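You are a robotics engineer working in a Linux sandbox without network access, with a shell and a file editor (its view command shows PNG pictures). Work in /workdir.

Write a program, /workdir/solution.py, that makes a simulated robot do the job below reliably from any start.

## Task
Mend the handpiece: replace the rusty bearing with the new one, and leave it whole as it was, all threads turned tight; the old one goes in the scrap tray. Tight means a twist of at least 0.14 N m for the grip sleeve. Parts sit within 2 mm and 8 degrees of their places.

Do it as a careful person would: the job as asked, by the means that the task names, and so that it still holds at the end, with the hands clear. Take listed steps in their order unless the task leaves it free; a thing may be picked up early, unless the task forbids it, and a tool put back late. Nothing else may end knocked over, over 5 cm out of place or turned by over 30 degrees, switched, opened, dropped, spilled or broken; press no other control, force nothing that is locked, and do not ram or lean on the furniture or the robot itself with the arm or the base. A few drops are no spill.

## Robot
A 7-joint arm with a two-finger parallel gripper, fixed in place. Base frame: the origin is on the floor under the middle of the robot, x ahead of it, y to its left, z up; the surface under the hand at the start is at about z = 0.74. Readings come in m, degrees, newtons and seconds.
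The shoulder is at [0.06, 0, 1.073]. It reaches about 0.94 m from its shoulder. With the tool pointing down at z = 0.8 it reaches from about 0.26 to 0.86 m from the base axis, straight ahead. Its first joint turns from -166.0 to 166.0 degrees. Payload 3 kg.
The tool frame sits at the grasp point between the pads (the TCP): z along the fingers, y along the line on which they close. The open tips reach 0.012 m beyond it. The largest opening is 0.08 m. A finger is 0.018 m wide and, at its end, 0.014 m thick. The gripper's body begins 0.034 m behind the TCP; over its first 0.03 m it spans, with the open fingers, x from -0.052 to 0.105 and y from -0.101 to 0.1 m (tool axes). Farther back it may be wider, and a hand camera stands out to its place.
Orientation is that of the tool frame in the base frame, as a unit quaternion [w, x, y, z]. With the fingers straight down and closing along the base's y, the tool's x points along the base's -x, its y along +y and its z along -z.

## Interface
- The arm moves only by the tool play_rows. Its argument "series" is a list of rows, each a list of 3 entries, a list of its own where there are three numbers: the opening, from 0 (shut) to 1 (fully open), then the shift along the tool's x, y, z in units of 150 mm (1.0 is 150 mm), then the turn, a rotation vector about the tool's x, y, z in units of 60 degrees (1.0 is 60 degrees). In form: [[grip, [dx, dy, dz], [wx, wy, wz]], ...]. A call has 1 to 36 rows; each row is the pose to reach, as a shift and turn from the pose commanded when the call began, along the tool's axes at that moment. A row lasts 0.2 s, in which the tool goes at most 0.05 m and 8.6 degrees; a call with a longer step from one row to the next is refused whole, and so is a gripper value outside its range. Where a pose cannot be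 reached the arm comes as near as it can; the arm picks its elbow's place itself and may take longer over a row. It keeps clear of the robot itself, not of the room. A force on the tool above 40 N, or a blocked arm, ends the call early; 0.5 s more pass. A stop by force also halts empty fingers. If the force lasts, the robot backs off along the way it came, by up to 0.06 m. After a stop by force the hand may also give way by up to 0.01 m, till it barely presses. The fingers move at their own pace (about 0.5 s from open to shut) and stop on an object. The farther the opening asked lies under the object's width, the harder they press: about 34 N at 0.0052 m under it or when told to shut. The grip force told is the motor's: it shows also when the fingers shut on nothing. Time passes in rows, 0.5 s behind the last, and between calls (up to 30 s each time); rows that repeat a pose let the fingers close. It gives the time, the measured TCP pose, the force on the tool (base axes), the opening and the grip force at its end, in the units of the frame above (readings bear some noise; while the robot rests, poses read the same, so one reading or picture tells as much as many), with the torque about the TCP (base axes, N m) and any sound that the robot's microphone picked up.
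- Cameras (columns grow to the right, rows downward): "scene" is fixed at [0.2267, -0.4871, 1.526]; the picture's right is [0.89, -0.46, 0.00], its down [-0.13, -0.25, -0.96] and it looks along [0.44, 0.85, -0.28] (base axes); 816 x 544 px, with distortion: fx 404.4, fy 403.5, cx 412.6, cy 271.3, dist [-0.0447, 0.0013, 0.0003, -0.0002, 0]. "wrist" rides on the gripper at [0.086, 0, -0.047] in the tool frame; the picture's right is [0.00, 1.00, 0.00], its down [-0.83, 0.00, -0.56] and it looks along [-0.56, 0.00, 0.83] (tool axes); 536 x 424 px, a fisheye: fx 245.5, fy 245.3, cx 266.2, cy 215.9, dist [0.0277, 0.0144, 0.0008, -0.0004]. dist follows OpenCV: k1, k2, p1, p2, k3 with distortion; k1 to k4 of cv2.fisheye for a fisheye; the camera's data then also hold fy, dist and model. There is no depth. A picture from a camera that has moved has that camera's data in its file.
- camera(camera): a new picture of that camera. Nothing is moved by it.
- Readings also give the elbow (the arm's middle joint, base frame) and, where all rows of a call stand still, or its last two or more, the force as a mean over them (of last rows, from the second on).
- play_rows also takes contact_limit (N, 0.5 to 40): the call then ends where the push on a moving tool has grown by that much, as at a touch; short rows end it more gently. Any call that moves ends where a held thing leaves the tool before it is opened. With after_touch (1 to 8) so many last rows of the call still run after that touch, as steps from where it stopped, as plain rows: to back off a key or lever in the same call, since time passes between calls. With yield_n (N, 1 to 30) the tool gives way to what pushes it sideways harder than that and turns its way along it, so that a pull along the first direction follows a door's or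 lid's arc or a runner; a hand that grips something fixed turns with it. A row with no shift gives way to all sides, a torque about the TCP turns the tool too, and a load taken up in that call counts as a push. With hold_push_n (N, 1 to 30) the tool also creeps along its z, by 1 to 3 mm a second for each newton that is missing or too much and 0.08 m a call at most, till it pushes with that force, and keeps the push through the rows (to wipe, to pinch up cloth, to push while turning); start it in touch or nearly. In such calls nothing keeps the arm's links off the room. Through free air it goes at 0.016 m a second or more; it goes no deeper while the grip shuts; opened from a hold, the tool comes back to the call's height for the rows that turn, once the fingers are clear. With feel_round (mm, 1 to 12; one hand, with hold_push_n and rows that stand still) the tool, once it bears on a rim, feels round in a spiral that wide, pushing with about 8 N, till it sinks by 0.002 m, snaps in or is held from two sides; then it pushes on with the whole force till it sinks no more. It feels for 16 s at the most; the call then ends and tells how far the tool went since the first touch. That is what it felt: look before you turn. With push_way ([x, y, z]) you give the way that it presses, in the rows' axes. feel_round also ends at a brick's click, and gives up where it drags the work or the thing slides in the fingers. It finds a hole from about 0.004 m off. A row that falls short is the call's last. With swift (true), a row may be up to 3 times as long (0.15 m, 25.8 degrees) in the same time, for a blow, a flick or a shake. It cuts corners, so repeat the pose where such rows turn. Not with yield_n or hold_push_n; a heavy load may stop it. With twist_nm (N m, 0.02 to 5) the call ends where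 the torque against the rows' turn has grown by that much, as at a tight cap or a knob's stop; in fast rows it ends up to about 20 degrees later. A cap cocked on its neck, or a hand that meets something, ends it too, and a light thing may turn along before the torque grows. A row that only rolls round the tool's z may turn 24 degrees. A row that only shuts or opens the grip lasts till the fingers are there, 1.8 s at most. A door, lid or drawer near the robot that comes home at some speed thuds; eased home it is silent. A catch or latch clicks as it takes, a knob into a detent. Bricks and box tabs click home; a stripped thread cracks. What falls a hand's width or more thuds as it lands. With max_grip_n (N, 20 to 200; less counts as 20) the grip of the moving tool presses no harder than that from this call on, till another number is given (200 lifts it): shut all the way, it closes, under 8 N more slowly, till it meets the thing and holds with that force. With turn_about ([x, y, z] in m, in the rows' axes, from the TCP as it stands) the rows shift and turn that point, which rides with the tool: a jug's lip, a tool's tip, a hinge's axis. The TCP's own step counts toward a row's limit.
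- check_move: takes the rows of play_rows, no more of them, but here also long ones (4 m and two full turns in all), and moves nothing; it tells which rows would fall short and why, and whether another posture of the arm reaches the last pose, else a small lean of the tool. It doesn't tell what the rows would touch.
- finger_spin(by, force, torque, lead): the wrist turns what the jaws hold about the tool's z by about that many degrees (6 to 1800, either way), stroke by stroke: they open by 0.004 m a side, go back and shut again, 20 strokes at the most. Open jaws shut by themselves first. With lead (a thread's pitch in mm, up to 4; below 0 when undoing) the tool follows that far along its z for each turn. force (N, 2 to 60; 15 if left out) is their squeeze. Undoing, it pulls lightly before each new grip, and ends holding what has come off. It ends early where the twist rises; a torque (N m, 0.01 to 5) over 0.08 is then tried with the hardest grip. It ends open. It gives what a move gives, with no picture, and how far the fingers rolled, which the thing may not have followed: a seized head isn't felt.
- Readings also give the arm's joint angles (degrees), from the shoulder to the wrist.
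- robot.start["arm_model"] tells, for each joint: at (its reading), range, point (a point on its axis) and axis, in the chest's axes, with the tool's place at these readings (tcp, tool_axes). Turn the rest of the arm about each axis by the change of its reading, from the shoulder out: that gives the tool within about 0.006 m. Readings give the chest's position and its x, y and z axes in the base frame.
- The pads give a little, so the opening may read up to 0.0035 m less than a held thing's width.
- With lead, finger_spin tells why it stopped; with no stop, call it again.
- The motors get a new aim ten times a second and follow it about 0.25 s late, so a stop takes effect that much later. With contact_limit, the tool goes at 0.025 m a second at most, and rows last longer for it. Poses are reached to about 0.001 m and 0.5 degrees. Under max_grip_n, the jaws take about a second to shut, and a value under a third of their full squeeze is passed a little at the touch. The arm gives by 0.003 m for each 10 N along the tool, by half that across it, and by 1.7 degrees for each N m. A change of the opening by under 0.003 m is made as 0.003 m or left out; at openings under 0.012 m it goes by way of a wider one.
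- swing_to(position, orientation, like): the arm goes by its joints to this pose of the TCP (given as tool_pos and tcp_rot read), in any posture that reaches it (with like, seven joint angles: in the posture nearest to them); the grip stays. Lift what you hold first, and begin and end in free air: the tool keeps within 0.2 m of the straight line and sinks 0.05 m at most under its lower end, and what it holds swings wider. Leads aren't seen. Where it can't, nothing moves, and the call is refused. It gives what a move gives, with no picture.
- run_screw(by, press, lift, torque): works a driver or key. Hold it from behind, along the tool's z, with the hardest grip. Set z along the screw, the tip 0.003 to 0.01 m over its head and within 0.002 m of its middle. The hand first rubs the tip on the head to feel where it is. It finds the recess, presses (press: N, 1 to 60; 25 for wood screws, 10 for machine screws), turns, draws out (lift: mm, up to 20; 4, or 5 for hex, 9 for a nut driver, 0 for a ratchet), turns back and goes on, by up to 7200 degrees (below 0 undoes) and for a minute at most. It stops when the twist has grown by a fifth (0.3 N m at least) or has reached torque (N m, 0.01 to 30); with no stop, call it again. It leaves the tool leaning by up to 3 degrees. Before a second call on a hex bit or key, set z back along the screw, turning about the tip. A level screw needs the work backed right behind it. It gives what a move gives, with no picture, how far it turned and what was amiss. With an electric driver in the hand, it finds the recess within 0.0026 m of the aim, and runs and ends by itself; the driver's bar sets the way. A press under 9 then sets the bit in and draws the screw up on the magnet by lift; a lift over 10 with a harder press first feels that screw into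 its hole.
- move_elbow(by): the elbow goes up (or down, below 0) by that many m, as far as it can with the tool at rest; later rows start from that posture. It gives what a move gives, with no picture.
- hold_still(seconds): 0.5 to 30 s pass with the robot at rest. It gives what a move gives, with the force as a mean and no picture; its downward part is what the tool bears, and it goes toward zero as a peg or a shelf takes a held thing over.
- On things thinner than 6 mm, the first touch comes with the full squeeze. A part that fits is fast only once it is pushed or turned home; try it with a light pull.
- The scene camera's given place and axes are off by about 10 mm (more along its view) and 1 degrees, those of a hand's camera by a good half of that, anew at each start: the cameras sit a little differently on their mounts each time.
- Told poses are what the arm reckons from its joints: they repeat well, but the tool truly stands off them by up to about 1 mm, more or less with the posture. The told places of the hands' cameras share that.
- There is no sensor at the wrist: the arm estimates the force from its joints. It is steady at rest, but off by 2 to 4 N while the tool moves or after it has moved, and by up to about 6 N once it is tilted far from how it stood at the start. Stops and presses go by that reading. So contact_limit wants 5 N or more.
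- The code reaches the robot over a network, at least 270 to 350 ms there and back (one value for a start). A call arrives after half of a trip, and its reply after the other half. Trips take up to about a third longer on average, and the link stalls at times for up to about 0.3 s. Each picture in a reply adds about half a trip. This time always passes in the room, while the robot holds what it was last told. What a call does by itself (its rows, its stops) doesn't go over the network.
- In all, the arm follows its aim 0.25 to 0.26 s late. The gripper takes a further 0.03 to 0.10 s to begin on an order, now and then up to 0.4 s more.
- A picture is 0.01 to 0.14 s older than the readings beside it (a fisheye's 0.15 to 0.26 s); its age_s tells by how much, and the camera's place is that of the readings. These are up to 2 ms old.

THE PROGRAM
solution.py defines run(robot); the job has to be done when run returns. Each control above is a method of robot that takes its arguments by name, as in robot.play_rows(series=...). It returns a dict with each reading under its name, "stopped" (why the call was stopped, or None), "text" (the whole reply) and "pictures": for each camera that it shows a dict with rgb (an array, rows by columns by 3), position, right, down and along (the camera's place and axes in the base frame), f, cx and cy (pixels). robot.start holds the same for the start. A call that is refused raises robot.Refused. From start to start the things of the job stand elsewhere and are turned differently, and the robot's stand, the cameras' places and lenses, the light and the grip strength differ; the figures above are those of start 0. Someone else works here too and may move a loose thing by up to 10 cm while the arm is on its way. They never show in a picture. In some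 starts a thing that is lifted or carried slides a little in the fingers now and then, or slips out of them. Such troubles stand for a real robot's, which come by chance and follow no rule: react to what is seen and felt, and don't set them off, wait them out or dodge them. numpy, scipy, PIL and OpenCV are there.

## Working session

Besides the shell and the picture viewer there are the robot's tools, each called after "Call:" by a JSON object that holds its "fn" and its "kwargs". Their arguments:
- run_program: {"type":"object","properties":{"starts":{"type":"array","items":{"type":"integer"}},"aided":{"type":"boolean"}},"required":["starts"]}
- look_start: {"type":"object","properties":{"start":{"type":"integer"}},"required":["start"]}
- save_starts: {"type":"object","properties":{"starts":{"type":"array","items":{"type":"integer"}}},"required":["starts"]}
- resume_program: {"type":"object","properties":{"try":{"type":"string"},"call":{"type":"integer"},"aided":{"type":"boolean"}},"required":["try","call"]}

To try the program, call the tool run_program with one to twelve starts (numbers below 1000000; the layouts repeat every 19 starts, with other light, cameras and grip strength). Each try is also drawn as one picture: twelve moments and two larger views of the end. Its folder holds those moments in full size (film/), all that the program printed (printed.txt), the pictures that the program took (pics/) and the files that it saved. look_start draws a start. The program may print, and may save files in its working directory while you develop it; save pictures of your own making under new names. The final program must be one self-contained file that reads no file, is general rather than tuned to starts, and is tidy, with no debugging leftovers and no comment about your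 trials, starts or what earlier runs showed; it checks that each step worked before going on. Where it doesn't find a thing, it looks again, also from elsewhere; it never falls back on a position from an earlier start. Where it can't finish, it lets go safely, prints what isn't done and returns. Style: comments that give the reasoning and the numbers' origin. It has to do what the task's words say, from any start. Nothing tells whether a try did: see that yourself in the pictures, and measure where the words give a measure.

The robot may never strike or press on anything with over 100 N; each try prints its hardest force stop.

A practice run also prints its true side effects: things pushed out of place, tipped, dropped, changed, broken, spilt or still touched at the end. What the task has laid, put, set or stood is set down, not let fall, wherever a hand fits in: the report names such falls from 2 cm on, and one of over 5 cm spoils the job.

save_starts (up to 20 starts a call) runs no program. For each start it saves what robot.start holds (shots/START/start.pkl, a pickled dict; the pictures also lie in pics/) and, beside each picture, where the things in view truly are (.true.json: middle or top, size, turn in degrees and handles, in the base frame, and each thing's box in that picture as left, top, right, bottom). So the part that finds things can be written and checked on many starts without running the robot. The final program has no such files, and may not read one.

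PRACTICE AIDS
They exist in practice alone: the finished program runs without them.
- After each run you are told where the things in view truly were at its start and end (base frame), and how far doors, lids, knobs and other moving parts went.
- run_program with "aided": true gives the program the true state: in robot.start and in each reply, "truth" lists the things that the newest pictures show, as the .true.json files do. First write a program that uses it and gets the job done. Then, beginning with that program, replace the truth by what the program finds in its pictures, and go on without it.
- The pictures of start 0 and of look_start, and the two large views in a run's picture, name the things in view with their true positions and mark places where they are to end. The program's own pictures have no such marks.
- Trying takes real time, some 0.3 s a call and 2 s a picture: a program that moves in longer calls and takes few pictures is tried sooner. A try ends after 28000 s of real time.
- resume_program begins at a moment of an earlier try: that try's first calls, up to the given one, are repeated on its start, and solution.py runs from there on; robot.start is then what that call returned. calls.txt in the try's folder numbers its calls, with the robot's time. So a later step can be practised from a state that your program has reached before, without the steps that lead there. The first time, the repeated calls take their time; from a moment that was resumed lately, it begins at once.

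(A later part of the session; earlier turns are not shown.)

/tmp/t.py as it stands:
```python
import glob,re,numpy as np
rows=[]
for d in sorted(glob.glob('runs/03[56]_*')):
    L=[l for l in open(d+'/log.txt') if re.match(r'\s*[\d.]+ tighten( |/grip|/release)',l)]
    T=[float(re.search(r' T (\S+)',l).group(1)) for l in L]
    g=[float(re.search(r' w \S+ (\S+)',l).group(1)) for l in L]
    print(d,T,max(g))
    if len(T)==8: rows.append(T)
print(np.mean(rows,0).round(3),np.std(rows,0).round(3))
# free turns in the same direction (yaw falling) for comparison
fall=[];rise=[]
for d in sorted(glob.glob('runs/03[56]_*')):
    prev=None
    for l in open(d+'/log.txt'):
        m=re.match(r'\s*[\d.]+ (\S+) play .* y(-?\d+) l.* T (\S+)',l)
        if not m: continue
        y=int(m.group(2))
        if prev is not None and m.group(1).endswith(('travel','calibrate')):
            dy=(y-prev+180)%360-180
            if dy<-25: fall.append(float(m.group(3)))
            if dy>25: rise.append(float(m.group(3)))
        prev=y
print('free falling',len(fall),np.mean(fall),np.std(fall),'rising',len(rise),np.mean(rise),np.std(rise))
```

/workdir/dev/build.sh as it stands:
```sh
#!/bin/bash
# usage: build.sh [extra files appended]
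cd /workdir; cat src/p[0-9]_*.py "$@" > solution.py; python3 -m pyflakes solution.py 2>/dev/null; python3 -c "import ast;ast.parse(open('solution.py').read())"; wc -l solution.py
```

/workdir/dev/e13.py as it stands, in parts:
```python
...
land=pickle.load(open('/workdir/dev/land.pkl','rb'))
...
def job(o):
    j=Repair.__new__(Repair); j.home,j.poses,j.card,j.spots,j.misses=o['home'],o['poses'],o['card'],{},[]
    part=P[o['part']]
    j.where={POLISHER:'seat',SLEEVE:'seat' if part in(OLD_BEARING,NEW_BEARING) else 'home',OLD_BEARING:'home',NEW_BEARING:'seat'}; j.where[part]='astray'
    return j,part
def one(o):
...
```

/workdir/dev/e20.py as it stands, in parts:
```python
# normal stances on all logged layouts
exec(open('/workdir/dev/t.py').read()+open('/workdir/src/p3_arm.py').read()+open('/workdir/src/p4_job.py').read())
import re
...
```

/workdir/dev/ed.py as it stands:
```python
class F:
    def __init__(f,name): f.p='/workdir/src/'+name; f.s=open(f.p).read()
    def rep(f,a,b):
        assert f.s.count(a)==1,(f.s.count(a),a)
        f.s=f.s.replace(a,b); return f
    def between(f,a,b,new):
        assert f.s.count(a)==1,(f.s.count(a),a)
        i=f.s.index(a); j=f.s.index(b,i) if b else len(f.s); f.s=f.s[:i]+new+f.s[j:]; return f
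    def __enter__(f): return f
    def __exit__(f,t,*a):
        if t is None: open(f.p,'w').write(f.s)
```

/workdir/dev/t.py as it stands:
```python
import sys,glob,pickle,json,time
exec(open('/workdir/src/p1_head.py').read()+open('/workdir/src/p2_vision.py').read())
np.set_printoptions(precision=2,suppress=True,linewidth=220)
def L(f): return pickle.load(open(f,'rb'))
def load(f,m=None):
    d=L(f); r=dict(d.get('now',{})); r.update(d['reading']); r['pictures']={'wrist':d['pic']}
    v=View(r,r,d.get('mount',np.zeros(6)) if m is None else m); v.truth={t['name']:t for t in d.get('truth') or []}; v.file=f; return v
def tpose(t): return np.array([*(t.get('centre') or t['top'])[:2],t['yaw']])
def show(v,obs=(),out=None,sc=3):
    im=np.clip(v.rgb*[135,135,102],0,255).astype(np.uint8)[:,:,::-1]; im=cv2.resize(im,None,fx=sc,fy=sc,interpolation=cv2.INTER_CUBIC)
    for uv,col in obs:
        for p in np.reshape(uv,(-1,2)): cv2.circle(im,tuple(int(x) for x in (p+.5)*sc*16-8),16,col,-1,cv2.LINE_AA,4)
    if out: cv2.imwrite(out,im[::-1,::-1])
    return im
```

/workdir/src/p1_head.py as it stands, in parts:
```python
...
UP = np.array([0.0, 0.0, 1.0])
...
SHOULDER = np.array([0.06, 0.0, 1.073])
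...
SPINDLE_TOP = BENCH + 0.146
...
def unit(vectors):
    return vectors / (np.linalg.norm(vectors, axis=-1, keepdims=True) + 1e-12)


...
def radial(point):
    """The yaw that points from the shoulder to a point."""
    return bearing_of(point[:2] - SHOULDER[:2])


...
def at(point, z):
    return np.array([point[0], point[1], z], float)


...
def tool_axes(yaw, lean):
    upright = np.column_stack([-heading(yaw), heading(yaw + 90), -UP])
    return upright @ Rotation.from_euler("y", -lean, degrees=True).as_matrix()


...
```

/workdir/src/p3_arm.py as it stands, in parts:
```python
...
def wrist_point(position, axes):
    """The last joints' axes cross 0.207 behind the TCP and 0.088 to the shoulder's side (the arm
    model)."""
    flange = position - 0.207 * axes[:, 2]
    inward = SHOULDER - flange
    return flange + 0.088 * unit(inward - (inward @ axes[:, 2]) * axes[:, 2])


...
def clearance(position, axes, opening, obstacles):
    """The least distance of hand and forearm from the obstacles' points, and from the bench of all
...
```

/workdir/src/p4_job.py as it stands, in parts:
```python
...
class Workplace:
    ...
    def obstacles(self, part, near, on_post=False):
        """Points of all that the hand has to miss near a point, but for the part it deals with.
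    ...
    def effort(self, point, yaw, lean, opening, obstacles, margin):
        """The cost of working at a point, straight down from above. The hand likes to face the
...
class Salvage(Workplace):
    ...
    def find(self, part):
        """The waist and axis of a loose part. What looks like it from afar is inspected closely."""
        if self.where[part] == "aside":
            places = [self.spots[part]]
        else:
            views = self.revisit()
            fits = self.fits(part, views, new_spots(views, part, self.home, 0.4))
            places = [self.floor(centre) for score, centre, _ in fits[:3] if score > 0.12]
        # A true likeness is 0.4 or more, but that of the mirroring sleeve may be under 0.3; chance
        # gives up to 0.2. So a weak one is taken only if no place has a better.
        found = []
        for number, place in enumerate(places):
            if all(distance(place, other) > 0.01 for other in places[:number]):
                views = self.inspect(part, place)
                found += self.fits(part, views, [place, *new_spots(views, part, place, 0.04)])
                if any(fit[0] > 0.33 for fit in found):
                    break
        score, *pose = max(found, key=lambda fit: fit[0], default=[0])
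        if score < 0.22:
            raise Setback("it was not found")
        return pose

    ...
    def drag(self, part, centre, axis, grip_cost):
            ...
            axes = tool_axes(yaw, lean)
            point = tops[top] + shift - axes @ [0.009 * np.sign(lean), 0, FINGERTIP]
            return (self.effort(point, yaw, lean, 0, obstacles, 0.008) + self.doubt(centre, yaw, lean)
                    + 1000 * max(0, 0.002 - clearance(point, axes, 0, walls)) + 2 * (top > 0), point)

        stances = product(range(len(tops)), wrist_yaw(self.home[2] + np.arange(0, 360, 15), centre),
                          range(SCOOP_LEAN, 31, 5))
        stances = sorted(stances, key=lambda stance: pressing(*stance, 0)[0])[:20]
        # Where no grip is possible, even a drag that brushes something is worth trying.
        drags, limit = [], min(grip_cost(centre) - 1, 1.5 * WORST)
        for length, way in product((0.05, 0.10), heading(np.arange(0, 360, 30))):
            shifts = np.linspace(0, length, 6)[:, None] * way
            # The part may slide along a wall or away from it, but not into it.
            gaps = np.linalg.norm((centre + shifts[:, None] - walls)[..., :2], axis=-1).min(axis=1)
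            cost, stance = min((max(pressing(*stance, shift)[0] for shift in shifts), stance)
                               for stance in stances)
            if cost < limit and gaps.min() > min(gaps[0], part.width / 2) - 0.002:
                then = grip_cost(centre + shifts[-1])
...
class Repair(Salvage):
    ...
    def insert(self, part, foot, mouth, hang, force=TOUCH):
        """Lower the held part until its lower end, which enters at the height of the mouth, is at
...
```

```bash
cd /workdir && grep -E "seize|drag|let_go|lay_aside|rescue" runs/058_start68/log.txt | grep -v "pic \|revisit" | cut -c1-200; grep fit_part runs/058_start68/log.txt | awk '{print $5,$6,$7,$8,$9,$10,$11,$12,$13,$14}' | uniq | cut -c1-90 | head -70
```

```text
 258.1 seize/drag/travel play [0.5291, 0.7189, 0.9396] y-120 l25 F [0.9, 2.1, 0.9] T -0.01 w 0.0 26.7 J3 38   
 265.1 rescue/seize/drag play [0.528, 0.7193, 0.7906] y-120 l25 F [1.2, 0.0, 0.3] T 0.15 w 0.0 27.5 J3 34 8  
 268.6 rescue/seize/drag play [0.5297, 0.7199, 0.7765] y-120 l25 F [2.2, -0.3, 0.3] T 0.25 w 0.0 26.7 J3 33 6 row 12: touch; the commanded pose now lies on the row's line 
 270.0 rescue/seize/drag play [0.5303, 0.7201, 0.7762] y-120 l25 F [2.1, -1.2, 3.5] T 0.25 w 0.0 26.8 J3 33   
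 277.9 rescue/seize/drag play [0.4436, 0.7705, 0.7733] y-120 l25 F [1.1, -1.2, 1.0] T 0.2 w 0.0 26.6 J3 31 12  
 280.2 rescue/seize/drag play [0.444, 0.7704, 0.7934] y-120 l25 F [-0.3, 0.4, -1.1] T 0.08 w 0.0 26.9 J3 31   
 281.6 bring/let_go play [0.4439, 0.7704, 0.7933] y-120 l25 F [-0.4, 0.4, -1.1] T 0.07 w 0.0299 0.2 J3 31   
 375.7 seize/drag/travel play [0.509, 0.74, 0.94] y45 l30 F [0.2, -0.4, -1.4] T 0.15 w 0.0 23.6 J3 -2   
 382.8 rescue/seize/drag play [0.5096, 0.7404, 0.7907] y45 l30 F [0.9, 0.2, -0.3] T 0.05 w 0.0 24.3 J3 -3 8  
 385.9 rescue/seize/drag play [0.5099, 0.7404, 0.7772] y45 l30 F [0.1, -1.4, 0.0] T 0.16 w 0.0 23.6 J3 -3 6 row 11: touch; the commanded pose now lies on the row's line 
 387.2 rescue/seize/drag play [0.5086, 0.7403, 0.7769] y45 l30 F [-0.4, -1.9, 3.5] T 0.17 w 0.0 23.4 J3 -3   
 391.6 rescue/seize/drag play [0.4596, 0.7407, 0.774] y45 l30 F [-0.5, 0.6, -1.1] T 0.0 w 0.0 23.4 J3 -6 12  
 394.0 rescue/seize/drag play [0.4591, 0.7404, 0.794] y45 l30 F [-0.1, 0.2, -1.3] T 0.04 w 0.0 24.0 J3 -6   
 395.5 bring/let_go play [0.4591, 0.7403, 0.7939] y45 l30 F [-0.1, 0.2, -1.3] T 0.03 w 0.0299 0.0 J3 -6   
 489.8 seize/drag/travel play [0.4371, 0.6483, 0.9401] y-195 l0 F [-0.9, 1.1, -1.2] T -0.04 w 0.08 0.0 J3 20   
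 493.1 seize/drag/travel play [0.5019, 0.7574, 0.9403] y-135 l40 F [1.4, -0.6, -0.4] T 0.11 w 0.0 23.9 J3 16   
 500.0 rescue/seize/drag play [0.501, 0.7583, 0.7961] y-135 l40 F [0.4, -1.5, 0.8] T 0.21 w 0.0 23.7 J3 11 8  
 502.5 rescue/seize/drag play [0.5025, 0.7595, 0.7911] y-135 l41 F [0.6, -0.1, 0.6] T 0.14 w 0.0 24.1 J3 11 6 row 8: the arm was blocked (hand on something outside); the  
 504.0 rescue/seize/drag play [0.5029, 0.76, 0.7921] y-135 l41 F [0.0, -0.7, -0.4] T 0.12 w 0.0 23.7 J3 11  row 2: the arm was blocked (hand on something outside); the  
 505.9 bring/let_go play [0.5027, 0.7609, 0.7926] y-135 l41 F [-0.1, -1.2, -1.1] T 0.13 w 0.0299 0.1 J3 11   
 606.8 seize/drag/travel play [0.4372, 0.6487, 0.9403] y-195 l1 F [-1.3, -0.8, -1.8] T 0.08 w 0.08 0.0 J3 17   
 610.3 seize/drag/travel play [0.5027, 0.7413, 0.9414] y-105 l30 F [1.1, 0.2, -0.4] T 0.0 w 0.0 25.2 J3 35   
 617.4 rescue/seize/drag play [0.5027, 0.7434, 0.7913] y-105 l30 F [0.4, 0.1, -0.9] T 0.08 w 0.0 25.2 J3 32 8  
 619.9 rescue/seize/drag play [0.5056, 0.7447, 0.7886] y-105 l31 F [0.6, -0.8, -1.2] T -0.03 w 0.0 25.1 J3 32 6 row 8: the arm was blocked (hand on something outside); the  
 621.2 rescue/seize/drag play [0.5061, 0.7452, 0.7897] y-105 l31 F [0.6, -1.3, -2.0] T -0.02 w 0.0 24.7 J3 32   
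 622.5 bring/let_go play [0.5057, 0.7447, 0.7886] y-106 l31 F [2.2, -0.7, -0.9] T 0.04 w 0.0299 0.0 J3 32   
 626.4 bring/let_go play [0.506, 0.746, 0.9336] y-105 l31 F [1.0, -1.0, -1.8] T 0.05 w 0.0299 0.1 J3 36   
 726.4 seize/drag/travel play [0.4372, 0.6477, 0.9404] y-195 l0 F [1.0, -0.4, -0.9] T 0.01 w 0.08 0.1 J3 18   
 730.3 seize/drag/travel play [0.5015, 0.7422, 0.9405] y60 l30 F [0.0, 0.4, -1.1] T 0.09 w 0.0 28.0 J3 -3   
 737.4 rescue/seize/drag play [0.5015, 0.7426, 0.7913] y60 l30 F [0.0, 0.3, -0.8] T 0.09 w 0.0 27.8 J3 -2 8  
 740.5 rescue/seize/drag play [0.5017, 0.7433, 0.7759] y60 l30 F [1.0, -2.2, -1.4] T 0.21 w 0.0 27.5 J3 -2 6 row 11: touch; the commanded pose now lies on the row's line 
 741.8 rescue/seize/drag play [0.502, 0.7437, 0.7758] y60 l30 F [0.6, -3.2, 1.7] T 0.2 w 0.0 27.6 J3 -2   
 746.3 rescue/seize/drag play [0.4517, 0.7431, 0.773] y60 l30 F [0.7, -0.8, 0.4] T -0.03 w 0.0 28.5 J3 -3 12  
 748.6 rescue/seize/drag play [0.452, 0.7429, 0.7928] y60 l30 F [0.4, -0.8, -2.4] T 0.05 w 0.0 28.5 J3 -3   
 750.0 bring/let_go play [0.4521, 0.7428, 0.7926] y60 l30 F [0.4, -0.9, -2.3] T 0.05 w 0.0299 0.0 J3 -3   
 850.1 seize/drag/travel play [0.4283, 0.6535, 0.94] y-195 l0 F [0.9, -1.1, -2.0] T -0.05 w 0.08 0.1 J3 5   
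 854.1 seize/drag/travel play [0.4908, 0.7483, 0.9403] y60 l30 F [0.4, -0.2, -1.1] T 0.01 w 0.0 28.3 J3 -13   
 861.2 rescue/seize/drag play [0.4907, 0.748, 0.7912] y60 l30 F [0.3, -1.1, -1.1] T 0.17 w 0.0 29.3 J3 -10 8  
 864.5 rescue/seize/drag play [0.4909, 0.748, 0.7766] y60 l30 F [-1.2, -2.1, -0.1] T 0.16 w 0.0 28.5 J3 -10 6 row 11: touch; the commanded pose now lies on the row's line 
 865.8 rescue/seize/drag play [0.4913, 0.7482, 0.7765] y60 l30 F [-1.1, -2.9, 3.1] T 0.15 w 0.0 29.0 J3 -10   
 870.2 rescue/seize/drag play [0.4406, 0.7487, 0.7737] y60 l30 F [0.2, -1.4, -1.6] T 0.0 w 0.0 28.5 J3 -10 12  
 872.5 rescue/seize/drag play [0.4408, 0.748, 0.7934] y60 l30 F [-0.5, -0.5, -0.7] T -0.06 w 0.0 28.5 J3 -10   
 874.1 bring/let_go play [0.4409, 0.748, 0.7932] y60 l30 F [-0.5, -0.6, -0.8] T -0.05 w 0.0299 0.0 J3 -10   
 973.7 seize/drag/travel play [0.4189, 0.6587, 0.9402] y-195 l0 F [-0.2, 0.3, -1.9] T 0.06 w 0.08 0.1 J3 -6   
 976.9 seize/drag/travel play [0.4777, 0.7676, 0.9408] y-120 l40 F [0.0, -1.2, -0.1] T 0.1 w 0.0 26.3 J3 7   
 983.9 rescue/seize/drag play [0.4778, 0.7682, 0.7964] y-120 l40 F [0.4, 0.5, -1.5] T 0.16 w 0.0 27.0 J3 4 8  
 986.8 rescue/seize/drag play [0.478, 0.7686, 0.7812] y-120 l40 F [-1.3, -1.4, 0.8] T 0.11 w 0.0 26.3 J3 4 6 row 10: touch; the commanded pose now lies on the row's line 
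 988.0 rescue/seize/drag play [0.4777, 0.7691, 0.781] y-120 l40 F [-1.2, -1.6, 4.5] T 0.16 w 0.0 26.7 J3 5   
 992.5 rescue/seize/drag play [0.4278, 0.7684, 0.7785] y-120 l40 F [1.0, -1.8, -0.4] T 0.19 w 0.0 26.5 J3 -1 12  
 994.8 rescue/seize/drag play [0.4274, 0.7685, 0.7982] y-120 l40 F [-0.2, -0.4, -0.9] T 0.07 w 0.0 27.3 J3 -1   
 996.3 bring/let_go play [0.4275, 0.7681, 0.7978] y-120 l40 F [0.0, -1.4, -0.7] T 0.07 w 0.0299 0.0 J3 -1   
1102.6 rescue/seize/travel play [0.4099, 0.6633, 0.94] y-195 l0 F [-1.0, -0.3, -1.8] T 0.07 w 0.08 0.1 J3 -14   
1105.3 rescue/seize/travel play [0.461, 0.7669, 0.9398] y-147 l40 F [-0.7, 0.9, -0.6] T 0.0 w 0.0741 0.0 J3 -21   
1113.3 take/rescue/seize play [0.4617, 0.7665, 0.7965] y-147 l40 F [0.9, 1.3, 0.6] T 0.11 w 0.0741 0.0 J3 -21 8  
1116.4 take/rescue/seize play [0.4619, 0.7667, 0.756] y-147 l40 F [-0.3, -0.6, -0.2] T 0.12 w 0.0741 0.0 J3 -21 8  
1117.9 seize/grip/try_grip play [0.4619, 0.7667, 0.7561] y-147 l40 F [-0.3, -0.4, -0.4] T 0.1 w 0.0584 37.2 J3 -21   
1119.9 take/rescue/lay_aside play [0.461, 0.7671, 0.7866] y-147 l40 F [0.0, 0.0, -0.5] T -0.1 w 0.0584 36.5 J3 -23   
1122.4 rescue/lay_aside/travel play [0.4616, 0.7664, 0.94] y-148 l40 F [0.7, -0.4, -0.8] T -0.03 w 0.0584 36.7 J3 -20   
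1124.3 rescue/lay_aside/travel play [0.3817, 0.696, 0.9404] y-148 l40 F [-1.2, -2.5, -2.9] T 0.04 w 0.0584 37.0 J3 -32   
1128.8 rescue/lay_aside/travel play [0.4237, 0.5264, 0.9395] y69 l40 F [0.5, 0.0, -3.5] T 0.1 w 0.0584 36.1 J3 -44   
1133.2 rescue/lay_aside/travel play [0.4664, 0.3567, 0.9387] y-75 l40 F [2.0, -0.5, -2.2] T 0.3 w 0.0584 36.9 J3 -73   
1134.3 rescue/lay_aside/travel play [0.4664, 0.3569, 0.9386] y-75 l40 F [2.0, -0.6, -2.1] T 0.28 w 0.0584 36.8 J3 -73   
1136.2 rescue/lay_aside/travel play [0.5454, 0.427, 0.9391] y-75 l40 F [1.2, -1.2, -1.6] T 0.06 w 0.0584 36.9 J3 -61   
1138.6 take/rescue/lay_aside play [0.5454, 0.427, 0.8099] y-75 l40 F [-0.5, -1.1, -1.8] T 0.02 w 0.0584 37.2 J3 -51   
1143.5 take/rescue/lay_aside play [0.5454, 0.4271, 0.7559] y-75 l40 F [2.0, -2.7, 0.0] T 0.25 w 0.0584 36.3 J3 -47 6 row 20: touch; the commanded pose now lies on the row's line 
1144.8 take/rescue/lay_aside play [0.5451, 0.4273, 0.7572] y-75 l40 F [1.4, -2.0, -0.3] T 0.17 w 0.0584 36.7 J3 -47   
1146.3 rescue/lay_aside/release play [0.5451, 0.4273, 0.7571] y-75 l40 F [1.4, -2.0, 0.0] T 0.17 w 0.0644 0.1 J3 -47   
1148.1 take/rescue/lay_aside hold [0.5451, 0.4273, 0.7571] y-75 l40 F [1.4, -2.0, 0.0] T 0.17 w 0.0644 0.1 J3 -47   
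1151.0 take/rescue/lay_aside play [0.5449, 0.4275, 0.81] y-75 l40 F [0.8, -2.4, -2.4] T 0.02 w 0.0644 0.1 J3 -51   
1191.1 rescue/seize/travel play [0.5448, 0.427, 0.9404] y-195 l0 F [1.8, -1.2, -1.5] T 0.12 w 0.08 0.0 J3 -41   
1195.6 rescue/seize/travel play [0.5451, 0.4315, 0.9402] y30 l30 F [0.1, -1.5, -2.1] T -0.02 w 0.0375 0.0 J3 -54   
1198.0 rescue/seize/travel play [0.5453, 0.4324, 0.9399] y-15 l40 F [1.0, -0.5, -1.9] T 0.06 w 0.0375 0.2 J3 -52   
1206.1 take/rescue/seize play [0.5455, 0.433, 0.7971] y-15 l40 F [1.0, -2.7, -2.4] T 0.03 w 0.0375 0.0 J3 -47 8  
1208.9 take/rescue/seize play [0.5456, 0.4326, 0.7606] y-15 l40 F [0.6, -2.5, -2.2] T -0.08 w 0.0375 0.1 J3 -45 8  
1210.4 seize/grip/try_grip play [0.5456, 0.4327, 0.7608] y-15 l40 F [0.7, -2.3, -2.3] T -0.07 w 0.0253 37.1 J3 -45   
1212.3 bring/take/rescue play [0.5458, 0.4327, 0.7906] y-15 l40 F [1.9, -0.3, -3.5] T 0.1 w 0.0253 36.9 J3 -45   
1214.6 take/rescue/travel play [0.5453, 0.4322, 0.9401] y-14 l40 F [1.7, -2.3, -1.5] T -0.02 w 0.0253 37.0 J3 -52   
1218.3 take/rescue/travel play [0.5453, 0.4328, 0.9402] y-15 l56 F [-0.3, -0.1, -0.7] T 0.05 w 0.0253 37.3 J3 -78   
(0.3, array([0.5229, 0.7347, 0.7531]), 'tilt', 96, 'az', -79)  
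(0.3, array([0.523 , 0.7345, 0.7531]), 'tilt', 96, 'az', -79) 
(0.27, array([0.3738, 0.6984, 0.7811]), 'tilt', 28, 'az', -84)  
(0.29, array([0.5232, 0.7348, 0.7531]), 'tilt', 96, 'az', -78)  
(0.29, array([0.5231, 0.7347, 0.7531]), 'tilt', 96, 'az', -78)  
(0.29, array([0.5232, 0.7346, 0.7531]), 'tilt', 96, 'az', -78)  
(0.29, array([0.5088, 0.7565, 0.7531]), 'tilt', 96, 'az', -93)  
(0.29, array([0.5089, 0.7566, 0.7531]), 'tilt', 96, 'az', -93)  
(0.28, array([0.3739, 0.6981, 0.7811]), 'tilt', 28, 'az', -85)  
(0.3, array([0.5089, 0.7569, 0.7531]), 'tilt', 96, 'az', -93)  
(0.3, array([0.5089, 0.757 , 0.7531]), 'tilt', 96, 'az', -94) 
(0.3, array([0.5089, 0.7569, 0.7531]), 'tilt', 96, 'az', -94)  
(0.29, array([0.5016, 0.7588, 0.7531]), 'tilt', 96, 'az', -92)  
(0.29, array([0.5016, 0.7587, 0.7531]), 'tilt', 96, 'az', -93)  
(0.28, array([0.3709, 0.6977, 0.7805]), 'tilt', 36, 'az', -80)  
(0.33, array([0.5016, 0.7588, 0.7531]), 'tilt', 96, 'az', -92)  
(0.33, array([0.5017, 0.7588, 0.7532]), 'tilt', 96, 'az', -92)  
(0.33, array([0.5017, 0.7588, 0.7531]), 'tilt', 96, 'az', -91)  
(0.29, array([0.5014, 0.7584, 0.7531]), 'tilt', 96, 'az', -93)  
(0.29, array([0.5015, 0.7587, 0.7531]), 'tilt', 96, 'az', -92)  
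(0.28, array([0.3709, 0.6979, 0.781 ]), 'tilt', 31, 'az', -83) 
(0.33, array([0.5016, 0.7588, 0.7531]), 'tilt', 96, 'az', -91)  
(0.33, array([0.5014, 0.7589, 0.7531]), 'tilt', 96, 'az', -92)  
(0.33, array([0.5015, 0.7588, 0.7531]), 'tilt', 96, 'az', -92)  
(0.29, array([0.5017, 0.7586, 0.7531]), 'tilt', 96, 'az', -92)  
(0.28, array([0.3742, 0.6981, 0.7811]), 'tilt', 29, 'az', -83)  
(0.32, array([0.5017, 0.7588, 0.7531]), 'tilt', 96, 'az', -92)  
(0.32, array([0.5017, 0.7589, 0.7531]), 'tilt', 96, 'az', -92)  
(0.3, array([0.4913, 0.7642, 0.7531]), 'tilt', 96, 'az', -95)  
(0.3, array([0.4913, 0.7638, 0.7531]), 'tilt', 96, 'az', -95)  
(0.28, array([0.3726, 0.6973, 0.7809]), 'tilt', 33, 'az', -89)  
(0.33, array([0.4912, 0.7645, 0.7531]), 'tilt', 96, 'az', -94)  
(0.33, array([0.4912, 0.7644, 0.7531]), 'tilt', 96, 'az', -94)  
(0.33, array([0.4913, 0.7646, 0.7531]), 'tilt', 96, 'az', -94)  
(0.31, array([0.4782, 0.7681, 0.7531]), 'tilt', 96, 'az', -92)  
(0.31, array([0.4781, 0.7679, 0.7531]), 'tilt', 96, 'az', -92)  
(0.29, array([0.3732, 0.6971, 0.7809]), 'tilt', 32, 'az', -89)  
(0.23, array([0.4804, 0.7839, 0.7531]), 'tilt', 96, 'az', 80)  
(0.35, array([0.4784, 0.7686, 0.7531]), 'tilt', 96, 'az', -92)  
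(0.35, array([0.4783, 0.7684, 0.7531]), 'tilt', 96, 'az', -92)  
(0.35, array([0.4783, 0.7685, 0.7531]), 'tilt', 96, 'az', -92)  
(0.23, array([0.4793, 0.7958, 0.7531]), 'tilt', 96, 'az', 87)  
(0.3, array([0.4649, 0.7682, 0.7531]), 'tilt', 96, 'az', -89)  
(0.3, array([0.465 , 0.7681, 0.7531]), 'tilt', 96, 'az', -88) 
(0.28, array([0.3741, 0.6979, 0.7811]), 'tilt', 28, 'az', -84)  
(0.35, array([0.4651, 0.7684, 0.7531]), 'tilt', 96, 'az', -88)  
(0.35, array([0.4651, 0.7685, 0.7531]), 'tilt', 96, 'az', -88)  
(0.35, array([0.4651, 0.7685, 0.7531]), 'tilt', 96, 'az', -87)  
(0.3, array([0.5455, 0.4324, 0.7531]), 'tilt', 96, 'az', -14)  
(0.3, array([0.5454, 0.4324, 0.7531]), 'tilt', 96, 'az', -15)  
(0.3, array([0.5455, 0.4324, 0.7531]), 'tilt', 96, 'az', -15)  
```

View /workdir/runs/058_start68/film.png

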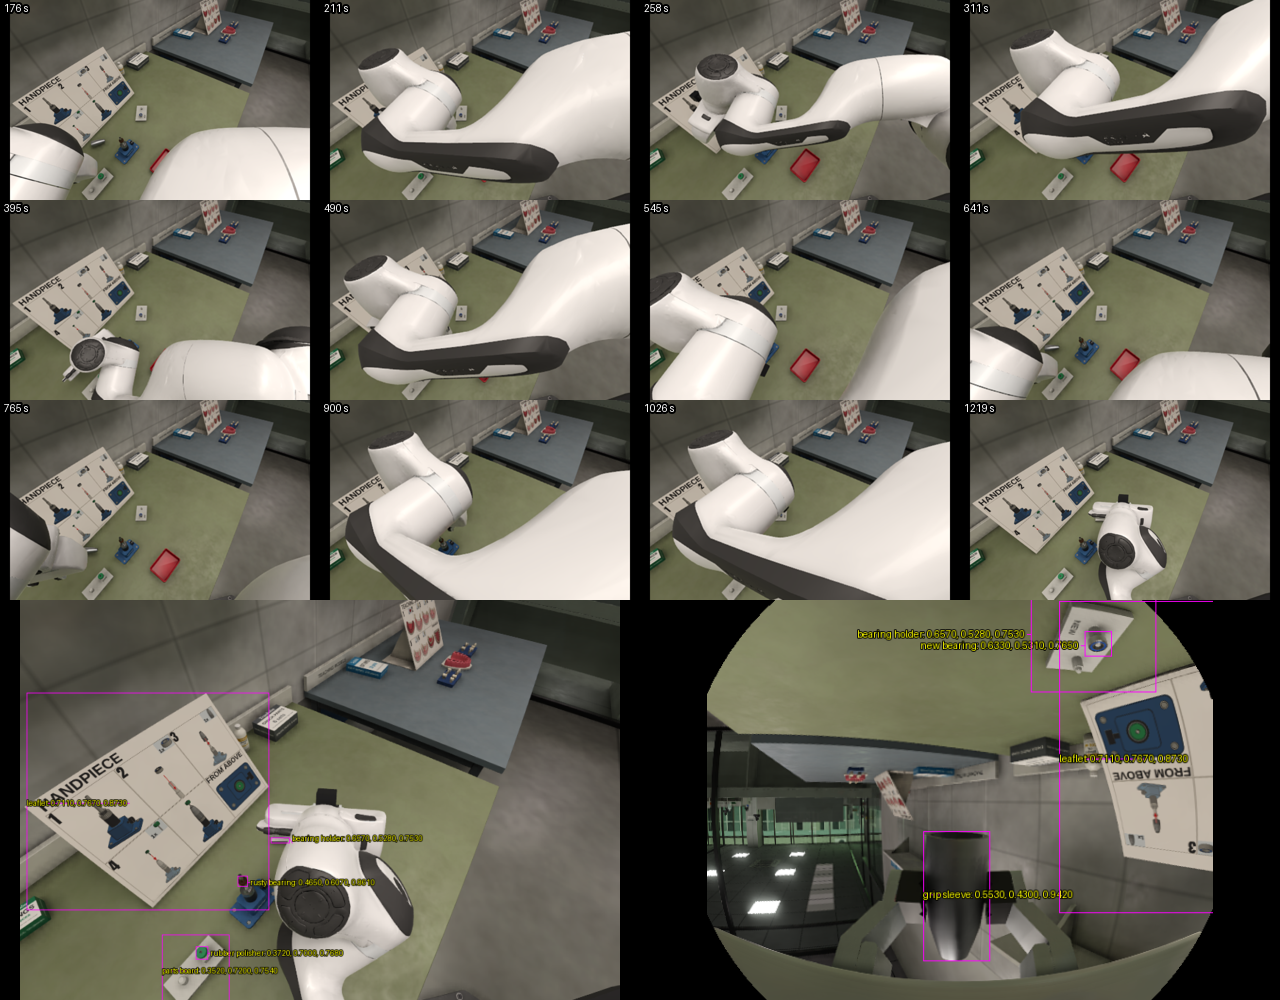

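```bash
cd /workdir && cat > dev/e22.py <<'E'
exec(open('/workdir/dev/e13.py').read().split("def one(o)")[0])
j,part=job(land[-1]); ob=j.obstacles(part,land[-1]['waist'])
for name,p,y,l in (('B',(0.5261,0.7376,0.7878),-120,-31),('B',(0.5025,0.7595,0.7911),-135,-41),('B',(0.5056,0.7447,0.7886),-105,-31),
  ('ok',(0.5303,0.7201,0.7762),-120,-25),('ok',(0.49,0.743,0.7735),-120,-25),('ok',(0.5099,0.7404,0.7772),45,30),('ok',(0.4596,0.7407,0.774),45,30),('ok',(0.5017,0.7433,0.7759),60,30),('ok',(0.4909,0.748,0.7766),60,30),('ok',(0.478,0.7686,0.7812),-120,-40),('ok',(0.4617,0.7667,0.756),-147,-40)):
    p=np.array(p); ax=tool_axes(y,l); w=wrist_point(p,ax); b=unit(SHOULDER-w); s=unit(np.cross(UP,b))
    loc=(at(j.home,SPINDLE_TOP)-w)@np.column_stack([b,s,np.cross(b,s)])
    print(name,y,l,round(clearance(p,ax,0,ob),4),round(j.effort(p,y,l,0,ob,0.008),1),np.round(loc*1e3), round(y+360*(y<-90)-radial(p)-45))
E
python3 dev/e22.py
```

```text
B -120 -31 -0.0045 25.2 [-45.  16. -25.] 137
B -135 -41 -0.0104 31.4 [-48.  58.   3.] 120
B -105 -31 -0.0005 19.3 [-47.  19. -29.] 151
ok -120 -25 -0.0006 22.9 [-44.   4. -32.] 138
ok -120 -25 -0.0027 23.5 [-44.  46. -29.] 135
ok 45 30 -0.008 14.4 [-44.  45. -20.] -59
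ok 45 30 -0.0108 15.0 [-64.  85. -12.] -62
ok 60 30 -0.0101 14.8 [-48.  37. -14.] -44
ok 60 30 -0.0057 12.1 [-49.  48. -15.] -45
ok -120 -40 -0.0059 26.5 [-49.  67.  17.] 134
ok -147 -40 0.0028 26.4 [-38. 109.  20.] 106
```

```bash
cd /workdir && python3 - <<'E'
import sys; sys.path.insert(0,'dev')
from ed import F
with F('p4_job.py') as f:
    f.rep('''        # A true likeness is 0.4 or more, but that of the mirroring sleeve may be under 0.3; chance
        # gives up to 0.2. So a weak one is taken only if no place has a better.
''','''        # A true likeness is mostly above 0.4, but only about 0.3 for the sleeve, which mirrors the
        # bench; chance gives about 0.2. So a weak one is taken only if no place has a better.
''')
    f.rep('if score < 0.22:','if score < 0.25:')
    f.rep('''        # Where no grip is possible, even a drag that brushes something is worth trying.
''','''        # Where no grip is possible, even a drag that brushes something is worth trying. A round part
        # rolls out from under the fingers after a short way, so it may take several.
''')
E
dev/build.sh dev/debug.py
```

```text
1657 solution.py
```

Call:
{"fn": "run_program", "kwargs": {"starts": [70,71,72,73,74,75,76,77,78,79,80,81]}}

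```text
start 70: the program ran to its end; ended at 420 s after 148 calls; force stops 0; side effects: none; picture: runs/059_start70/film.png
truly, at the start (base frame, m): new bearing middle [0.562, -0.079, 0.765], turned -74.0 degrees; grip sleeve middle [0.608, 0.0, 0.853], turned -90.0 degrees; rubber polisher middle [0.608, 0.0, 0.892], turned -90.0 degrees; scrap tray top [0.705, -0.028, 0.744], turned -105.0 degrees; bearing holder middle [0.569, -0.102, 0.753], turned -74.0 degrees
truly, at the end (base frame, m): grip sleeve middle [0.608, 0.0, 0.853], turned 95.0 degrees; rubber polisher middle [0.607, 0.0, 0.892], turned -90.0 degrees; rusty bearing middle [0.707, -0.031, 0.747], turned 70.0 degrees; scrap tray top [0.705, -0.028, 0.744], turned -105.0 degrees; scrap tray middle [0.705, -0.028, 0.751], turned -105.0 degrees; bearing holder middle [0.569, -0.102, 0.753], turned -74.0 degrees; parts board middle [0.608, 0.16, 0.754], turned -90.0 degrees; leaflet middle [0.926, -0.051, 0.873], turned -94.0 degrees
The handpiece is mended.

start 71: the program ran to its end; ended at 430 s after 147 calls; force stops 0; side effects: none; picture: runs/059_start71/film.png
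truly, at the start (base frame, m): new bearing middle [0.569, 0.406, 0.765], turned -68.0 degrees; grip sleeve middle [0.501, 0.501, 0.853], turned -45.0 degrees; rubber polisher middle [0.501, 0.501, 0.892], turned -45.0 degrees; scrap tray top [0.695, 0.426, 0.744], turned -45.0 degrees; parts board middle [0.388, 0.614, 0.754], turned -45.0 degrees
truly, at the end (base frame, m): grip sleeve middle [0.501, 0.501, 0.853], turned 135.0 degrees; rubber polisher middle [0.501, 0.501, 0.892], turned -45.0 degrees; rusty bearing middle [0.693, 0.425, 0.747], turned -45.0 degrees; scrap tray top [0.695, 0.426, 0.744], turned -45.0 degrees; bearing holder middle [0.578, 0.384, 0.753], turned -68.0 degrees; leaflet middle [0.717, 0.633, 0.873], turned -44.0 degrees; parts board middle [0.387, 0.614, 0.754], turned -45.0 degrees; scrap tray middle [0.695, 0.426, 0.751], turned -45.0 degrees
The handpiece is mended.

start 72: the program ran to its end; ended at 410 s after 147 calls; force stops 0; side effects: none; picture: runs/059_start72/film.png
truly, at the start (base frame, m): new bearing middle [0.452, 0.451, 0.765], turned -30.0 degrees; grip sleeve middle [0.465, 0.536, 0.853], turned -45.0 degrees; rubber polisher middle [0.465, 0.536, 0.892], turned -45.0 degrees; scrap tray top [0.589, 0.556, 0.744], turned -57.0 degrees
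truly, at the end (base frame, m): grip sleeve middle [0.465, 0.536, 0.853], turned 135.0 degrees; rubber polisher middle [0.465, 0.535, 0.892], turned -44.0 degrees; rusty bearing middle [0.589, 0.555, 0.747], turned -45.0 degrees; scrap tray top [0.589, 0.556, 0.744], turned -57.0 degrees; bearing holder middle [0.473, 0.44, 0.753], turned -30.0 degrees; scrap tray middle [0.589, 0.556, 0.751], turned -57.0 degrees; parts board middle [0.352, 0.649, 0.754], turned -45.0 degrees; leaflet middle [0.749, 0.723, 0.873], turned -39.0 degrees
The handpiece is mended.

start 73: the program ran to its end; ended at 419 s after 149 calls; force stops 0; side effects: none; picture: runs/059_start73/film.png
truly, at the start (base frame, m): new bearing middle [0.53, 0.475, 0.765], turned -38.0 degrees; grip sleeve middle [0.501, 0.571, 0.853], turned -45.0 degrees; rubber polisher middle [0.501, 0.571, 0.892], turned -45.0 degrees; scrap tray top [0.631, 0.532, 0.744], turned -55.0 degrees
truly, at the end (base frame, m): grip sleeve middle [0.501, 0.571, 0.853], turned 133.0 degrees; rubber polisher middle [0.501, 0.572, 0.892], turned -45.0 degrees; rusty bearing middle [0.632, 0.535, 0.747], turned -66.0 degrees; scrap tray top [0.632, 0.533, 0.744], turned -55.0 degrees; bearing holder middle [0.549, 0.46, 0.753], turned -38.0 degrees; scrap tray middle [0.632, 0.533, 0.751], turned -55.0 degrees; parts board middle [0.388, 0.684, 0.754], turned -45.0 degrees; leaflet middle [0.663, 0.802, 0.873], turned -42.0 degrees
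The handpiece is mended.

start 74: the program ran to its end; ended at 431 s after 148 calls; force stops 0; side effects: none; picture: runs/059_start74/film.png
truly, at the start (base frame, m): new bearing middle [0.457, 0.591, 0.765], turned -40.0 degrees; grip sleeve middle [0.395, 0.536, 0.853], turned -45.0 degrees; rubber polisher middle [0.395, 0.536, 0.892], turned -45.0 degrees; scrap tray top [0.602, 0.443, 0.744], turned -63.0 degrees; parts board middle [0.281, 0.649, 0.754], turned -45.0 degrees; bearing holder middle [0.476, 0.576, 0.753], turned -40.0 degrees
truly, at the end (base frame, m): grip sleeve middle [0.395, 0.536, 0.853], turned 138.0 degrees; rubber polisher middle [0.394, 0.536, 0.892], turned -45.0 degrees; rusty bearing middle [0.601, 0.443, 0.747], turned -65.0 degrees; scrap tray top [0.602, 0.443, 0.744], turned -63.0 degrees; bearing holder middle [0.476, 0.576, 0.753], turned -40.0 degrees; parts board middle [0.282, 0.648, 0.754], turned -45.0 degrees; scrap tray middle [0.602, 0.443, 0.751], turned -63.0 degrees; leaflet middle [0.645, 0.747, 0.873], turned -37.0 degrees
The handpiece is mended.

start 75: the program ran to its end; ended at 433 s after 155 calls; force stops 0; side effects: none; picture: runs/059_start75/film.png
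truly, at the start (base frame, m): new bearing middle [0.464, 0.506, 0.765], turned -17.0 degrees; grip sleeve middle [0.43, 0.642, 0.853], turned -45.0 degrees; rubber polisher middle [0.43, 0.642, 0.892], turned -45.0 degrees; scrap tray top [0.542, 0.63, 0.744], turned -81.0 degrees
truly, at the end (base frame, m): grip sleeve middle [0.43, 0.642, 0.854], turned 3.0 degrees; rubber polisher middle [0.43, 0.642, 0.892], turned -45.0 degrees; rusty bearing middle [0.546, 0.63, 0.747], turned 95.0 degrees; scrap tray top [0.542, 0.631, 0.744], turned -81.0 degrees; scrap tray middle [0.542, 0.631, 0.751], turned -81.0 degrees; bearing holder middle [0.487, 0.499, 0.753], turned -17.0 degrees; parts board middle [0.317, 0.755, 0.754], turned -45.0 degrees; leaflet middle [0.686, 0.813, 0.873], turned -34.0 degrees
The handpiece is mended.

start 76: the program ran to its end; ended at 409 s after 147 calls; force stops 0; side effects: none; picture: runs/059_start76/film.png
truly, at the start (base frame, m): new bearing middle [0.417, 0.454, 0.765], turned -42.0 degrees; grip sleeve middle [0.359, 0.571, 0.853], turned -45.0 degrees; rubber polisher middle [0.359, 0.571, 0.892], turned -45.0 degrees; scrap tray top [0.52, 0.527, 0.744], turned -49.0 degrees
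truly, at the end (base frame, m): grip sleeve middle [0.359, 0.571, 0.853], turned 146.0 degrees; rubber polisher middle [0.359, 0.571, 0.892], turned -45.0 degrees; rusty bearing middle [0.52, 0.528, 0.747], turned -45.0 degrees; scrap tray top [0.52, 0.527, 0.744], turned -49.0 degrees; leaflet middle [0.539, 0.733, 0.873], turned -45.0 degrees; bearing holder middle [0.435, 0.438, 0.753], turned -42.0 degrees; parts board middle [0.246, 0.684, 0.754], turned -45.0 degrees; scrap tray middle [0.52, 0.527, 0.751], turned -49.0 degrees
The handpiece is mended.

start 77: the program ran to its end; ended at 420 s after 150 calls; force stops 0; side effects: none; picture: runs/059_start77/film.png
truly, at the start (base frame, m): new bearing middle [0.541, 0.376, 0.765], turned -38.0 degrees; grip sleeve middle [0.43, 0.501, 0.853], turned -45.0 degrees; rubber polisher middle [0.43, 0.501, 0.892], turned -45.0 degrees; scrap tray top [0.634, 0.432, 0.744], turned -43.0 degrees
truly, at the end (base frame, m): grip sleeve middle [0.43, 0.501, 0.853], turned 134.0 degrees; rubber polisher middle [0.43, 0.501, 0.892], turned -45.0 degrees; rusty bearing middle [0.634, 0.432, 0.747], turned -45.0 degrees; scrap tray top [0.635, 0.433, 0.744], turned -43.0 degrees; parts board middle [0.317, 0.613, 0.754], turned -45.0 degrees; leaflet middle [0.602, 0.688, 0.873], turned -44.0 degrees; bearing holder middle [0.56, 0.362, 0.753], turned -38.0 degrees; scrap tray middle [0.635, 0.433, 0.751], turned -43.0 degrees
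The handpiece is mended.

start 78: the program ran to its end; ended at 431 s after 149 calls; force stops 0; side effects: none; picture: runs/059_start78/film.png
truly, at the start (base frame, m): new bearing middle [0.76, -0.108, 0.765], turned -85.0 degrees; grip sleeve middle [0.808, 0.05, 0.853], turned -90.0 degrees; rubber polisher middle [0.808, 0.05, 0.892], turned -90.0 degrees; scrap tray top [0.91, -0.041, 0.744], turned -94.0 degrees
truly, at the end (base frame, m): grip sleeve middle [0.808, 0.05, 0.853], turned 94.0 degrees; rubber polisher middle [0.808, 0.05, 0.892], turned -90.0 degrees; rusty bearing middle [0.903, -0.042, 0.747], turned 80.0 degrees; scrap tray top [0.91, -0.041, 0.744], turned -94.0 degrees; scrap tray middle [0.91, -0.041, 0.751], turned -94.0 degrees; parts board middle [0.808, 0.21, 0.754], turned -90.0 degrees; bearing holder middle [0.762, -0.131, 0.753], turned -85.0 degrees; leaflet middle [1.114, -0.007, 0.873], turned -83.0 degrees
The handpiece is mended.

start 79: the program ran to its end; ended at 423 s after 147 calls; force stops 1, the hardest at 40 N; side effects: none; picture: runs/059_start79/film.png
truly, at the start (base frame, m): new bearing middle [0.468, 0.454, 0.765], turned -19.0 degrees; grip sleeve middle [0.395, 0.607, 0.853], turned -45.0 degrees; rubber polisher middle [0.395, 0.607, 0.892], turned -45.0 degrees; scrap tray top [0.591, 0.547, 0.744], turned -55.0 degrees
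truly, at the end (base frame, m): grip sleeve middle [0.395, 0.607, 0.853], turned 134.0 degrees; rubber polisher middle [0.395, 0.607, 0.892], turned -45.0 degrees; rusty bearing middle [0.591, 0.548, 0.747], turned -5.0 degrees; scrap tray top [0.591, 0.547, 0.744], turned -55.0 degrees; leaflet middle [0.437, 0.81, 0.873], turned -41.0 degrees; parts board middle [0.282, 0.72, 0.754], turned -45.0 degrees; bearing holder middle [0.491, 0.446, 0.753], turned -19.0 degrees; scrap tray middle [0.591, 0.547, 0.751], turned -55.0 degrees
The handpiece is mended.

start 80: the program ran to its end; ended at 421 s after 154 calls; force stops 0; side effects: none; picture: runs/059_start80/film.png
truly, at the start (base frame, m): new bearing middle [0.485, 0.548, 0.765], turned -40.0 degrees; grip sleeve middle [0.395, 0.677, 0.853], turned -45.0 degrees; rubber polisher middle [0.395, 0.677, 0.892], turned -45.0 degrees; scrap tray top [0.543, 0.665, 0.744], turned 32.0 degrees
truly, at the end (base frame, m): grip sleeve middle [0.395, 0.677, 0.854], turned 3.0 degrees; rubber polisher middle [0.394, 0.678, 0.892], turned -45.0 degrees; rusty bearing middle [0.536, 0.657, 0.747], turned -20.0 degrees; scrap tray top [0.543, 0.666, 0.744], turned 32.0 degrees; scrap tray middle [0.543, 0.666, 0.751], turned 32.0 degrees; parts board middle [0.282, 0.791, 0.754], turned -45.0 degrees; bearing holder middle [0.504, 0.532, 0.753], turned -40.0 degrees; leaflet middle [0.655, 0.866, 0.873], turned -43.0 degrees
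The handpiece is mended.

start 81: the program ran to its end; ended at 1166 s after 393 calls; force stops 2, the hardest at 49 N; side effects: none; picture: runs/059_start81/film.png
truly, at the start (base frame, m): new bearing middle [0.513, 0.483, 0.765], turned -31.0 degrees; grip sleeve middle [0.359, 0.571, 0.853], turned -45.0 degrees; rubber polisher middle [0.359, 0.571, 0.892], turned -45.0 degrees; scrap tray top [0.381, 0.4, 0.744], turned -146.0 degrees
truly, at the end (base frame, m): new bearing middle [0.513, 0.483, 0.765], turned -31.0 degrees; grip sleeve middle [-0.065, 0.626, 0.753], turned -51.0 degrees; rubber polisher middle [0.267, 0.663, 0.768], turned -85.0 degrees; rusty bearing middle [0.359, 0.571, 0.861], turned -45.0 degrees; scrap tray top [0.381, 0.4, 0.744], turned -146.0 degrees; parts board middle [0.247, 0.684, 0.754], turned -45.0 degrees; leaflet middle [0.409, 0.786, 0.873], turned -48.0 degrees; scrap tray middle [0.381, 0.4, 0.751], turned -146.0 degrees
grip sleeve: the grip sleeve slipped out of the fingers
grip sleeve: it was not found
grip sleeve: it was not found
grip sleeve: it was not found
grip sleeve: stopped in row 1: the force on the tool passed its limit at 49 N (the readings are from after the stop); the commanded pose is now the measured one
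grip sleeve: it was not found
grip sleeve: the arm fell short of a pose
grip sleeve: the arm fell short of a pose
grip sleeve: the fingers did not close on the grip sleeve
grip sleeve: it was not found
grip sleeve: the fingers did not close on the grip sleeve
grip sleeve: the hand cannot get at it
grip sleeve: stopped in row 1: the force on the tool passed its limit at 46 N (the readings are from after the stop); the commanded pose is now the measured one
grip sleeve: the hand cannot get at it
Could not take off the grip sleeve: the grip sleeve could not be moved.
Not done: take off the grip sleeve; scrap the rusty bearing; fit the new bearing; put on the grip sleeve; tighten the grip sleeve; put in the polisher; press the polisher home.
```

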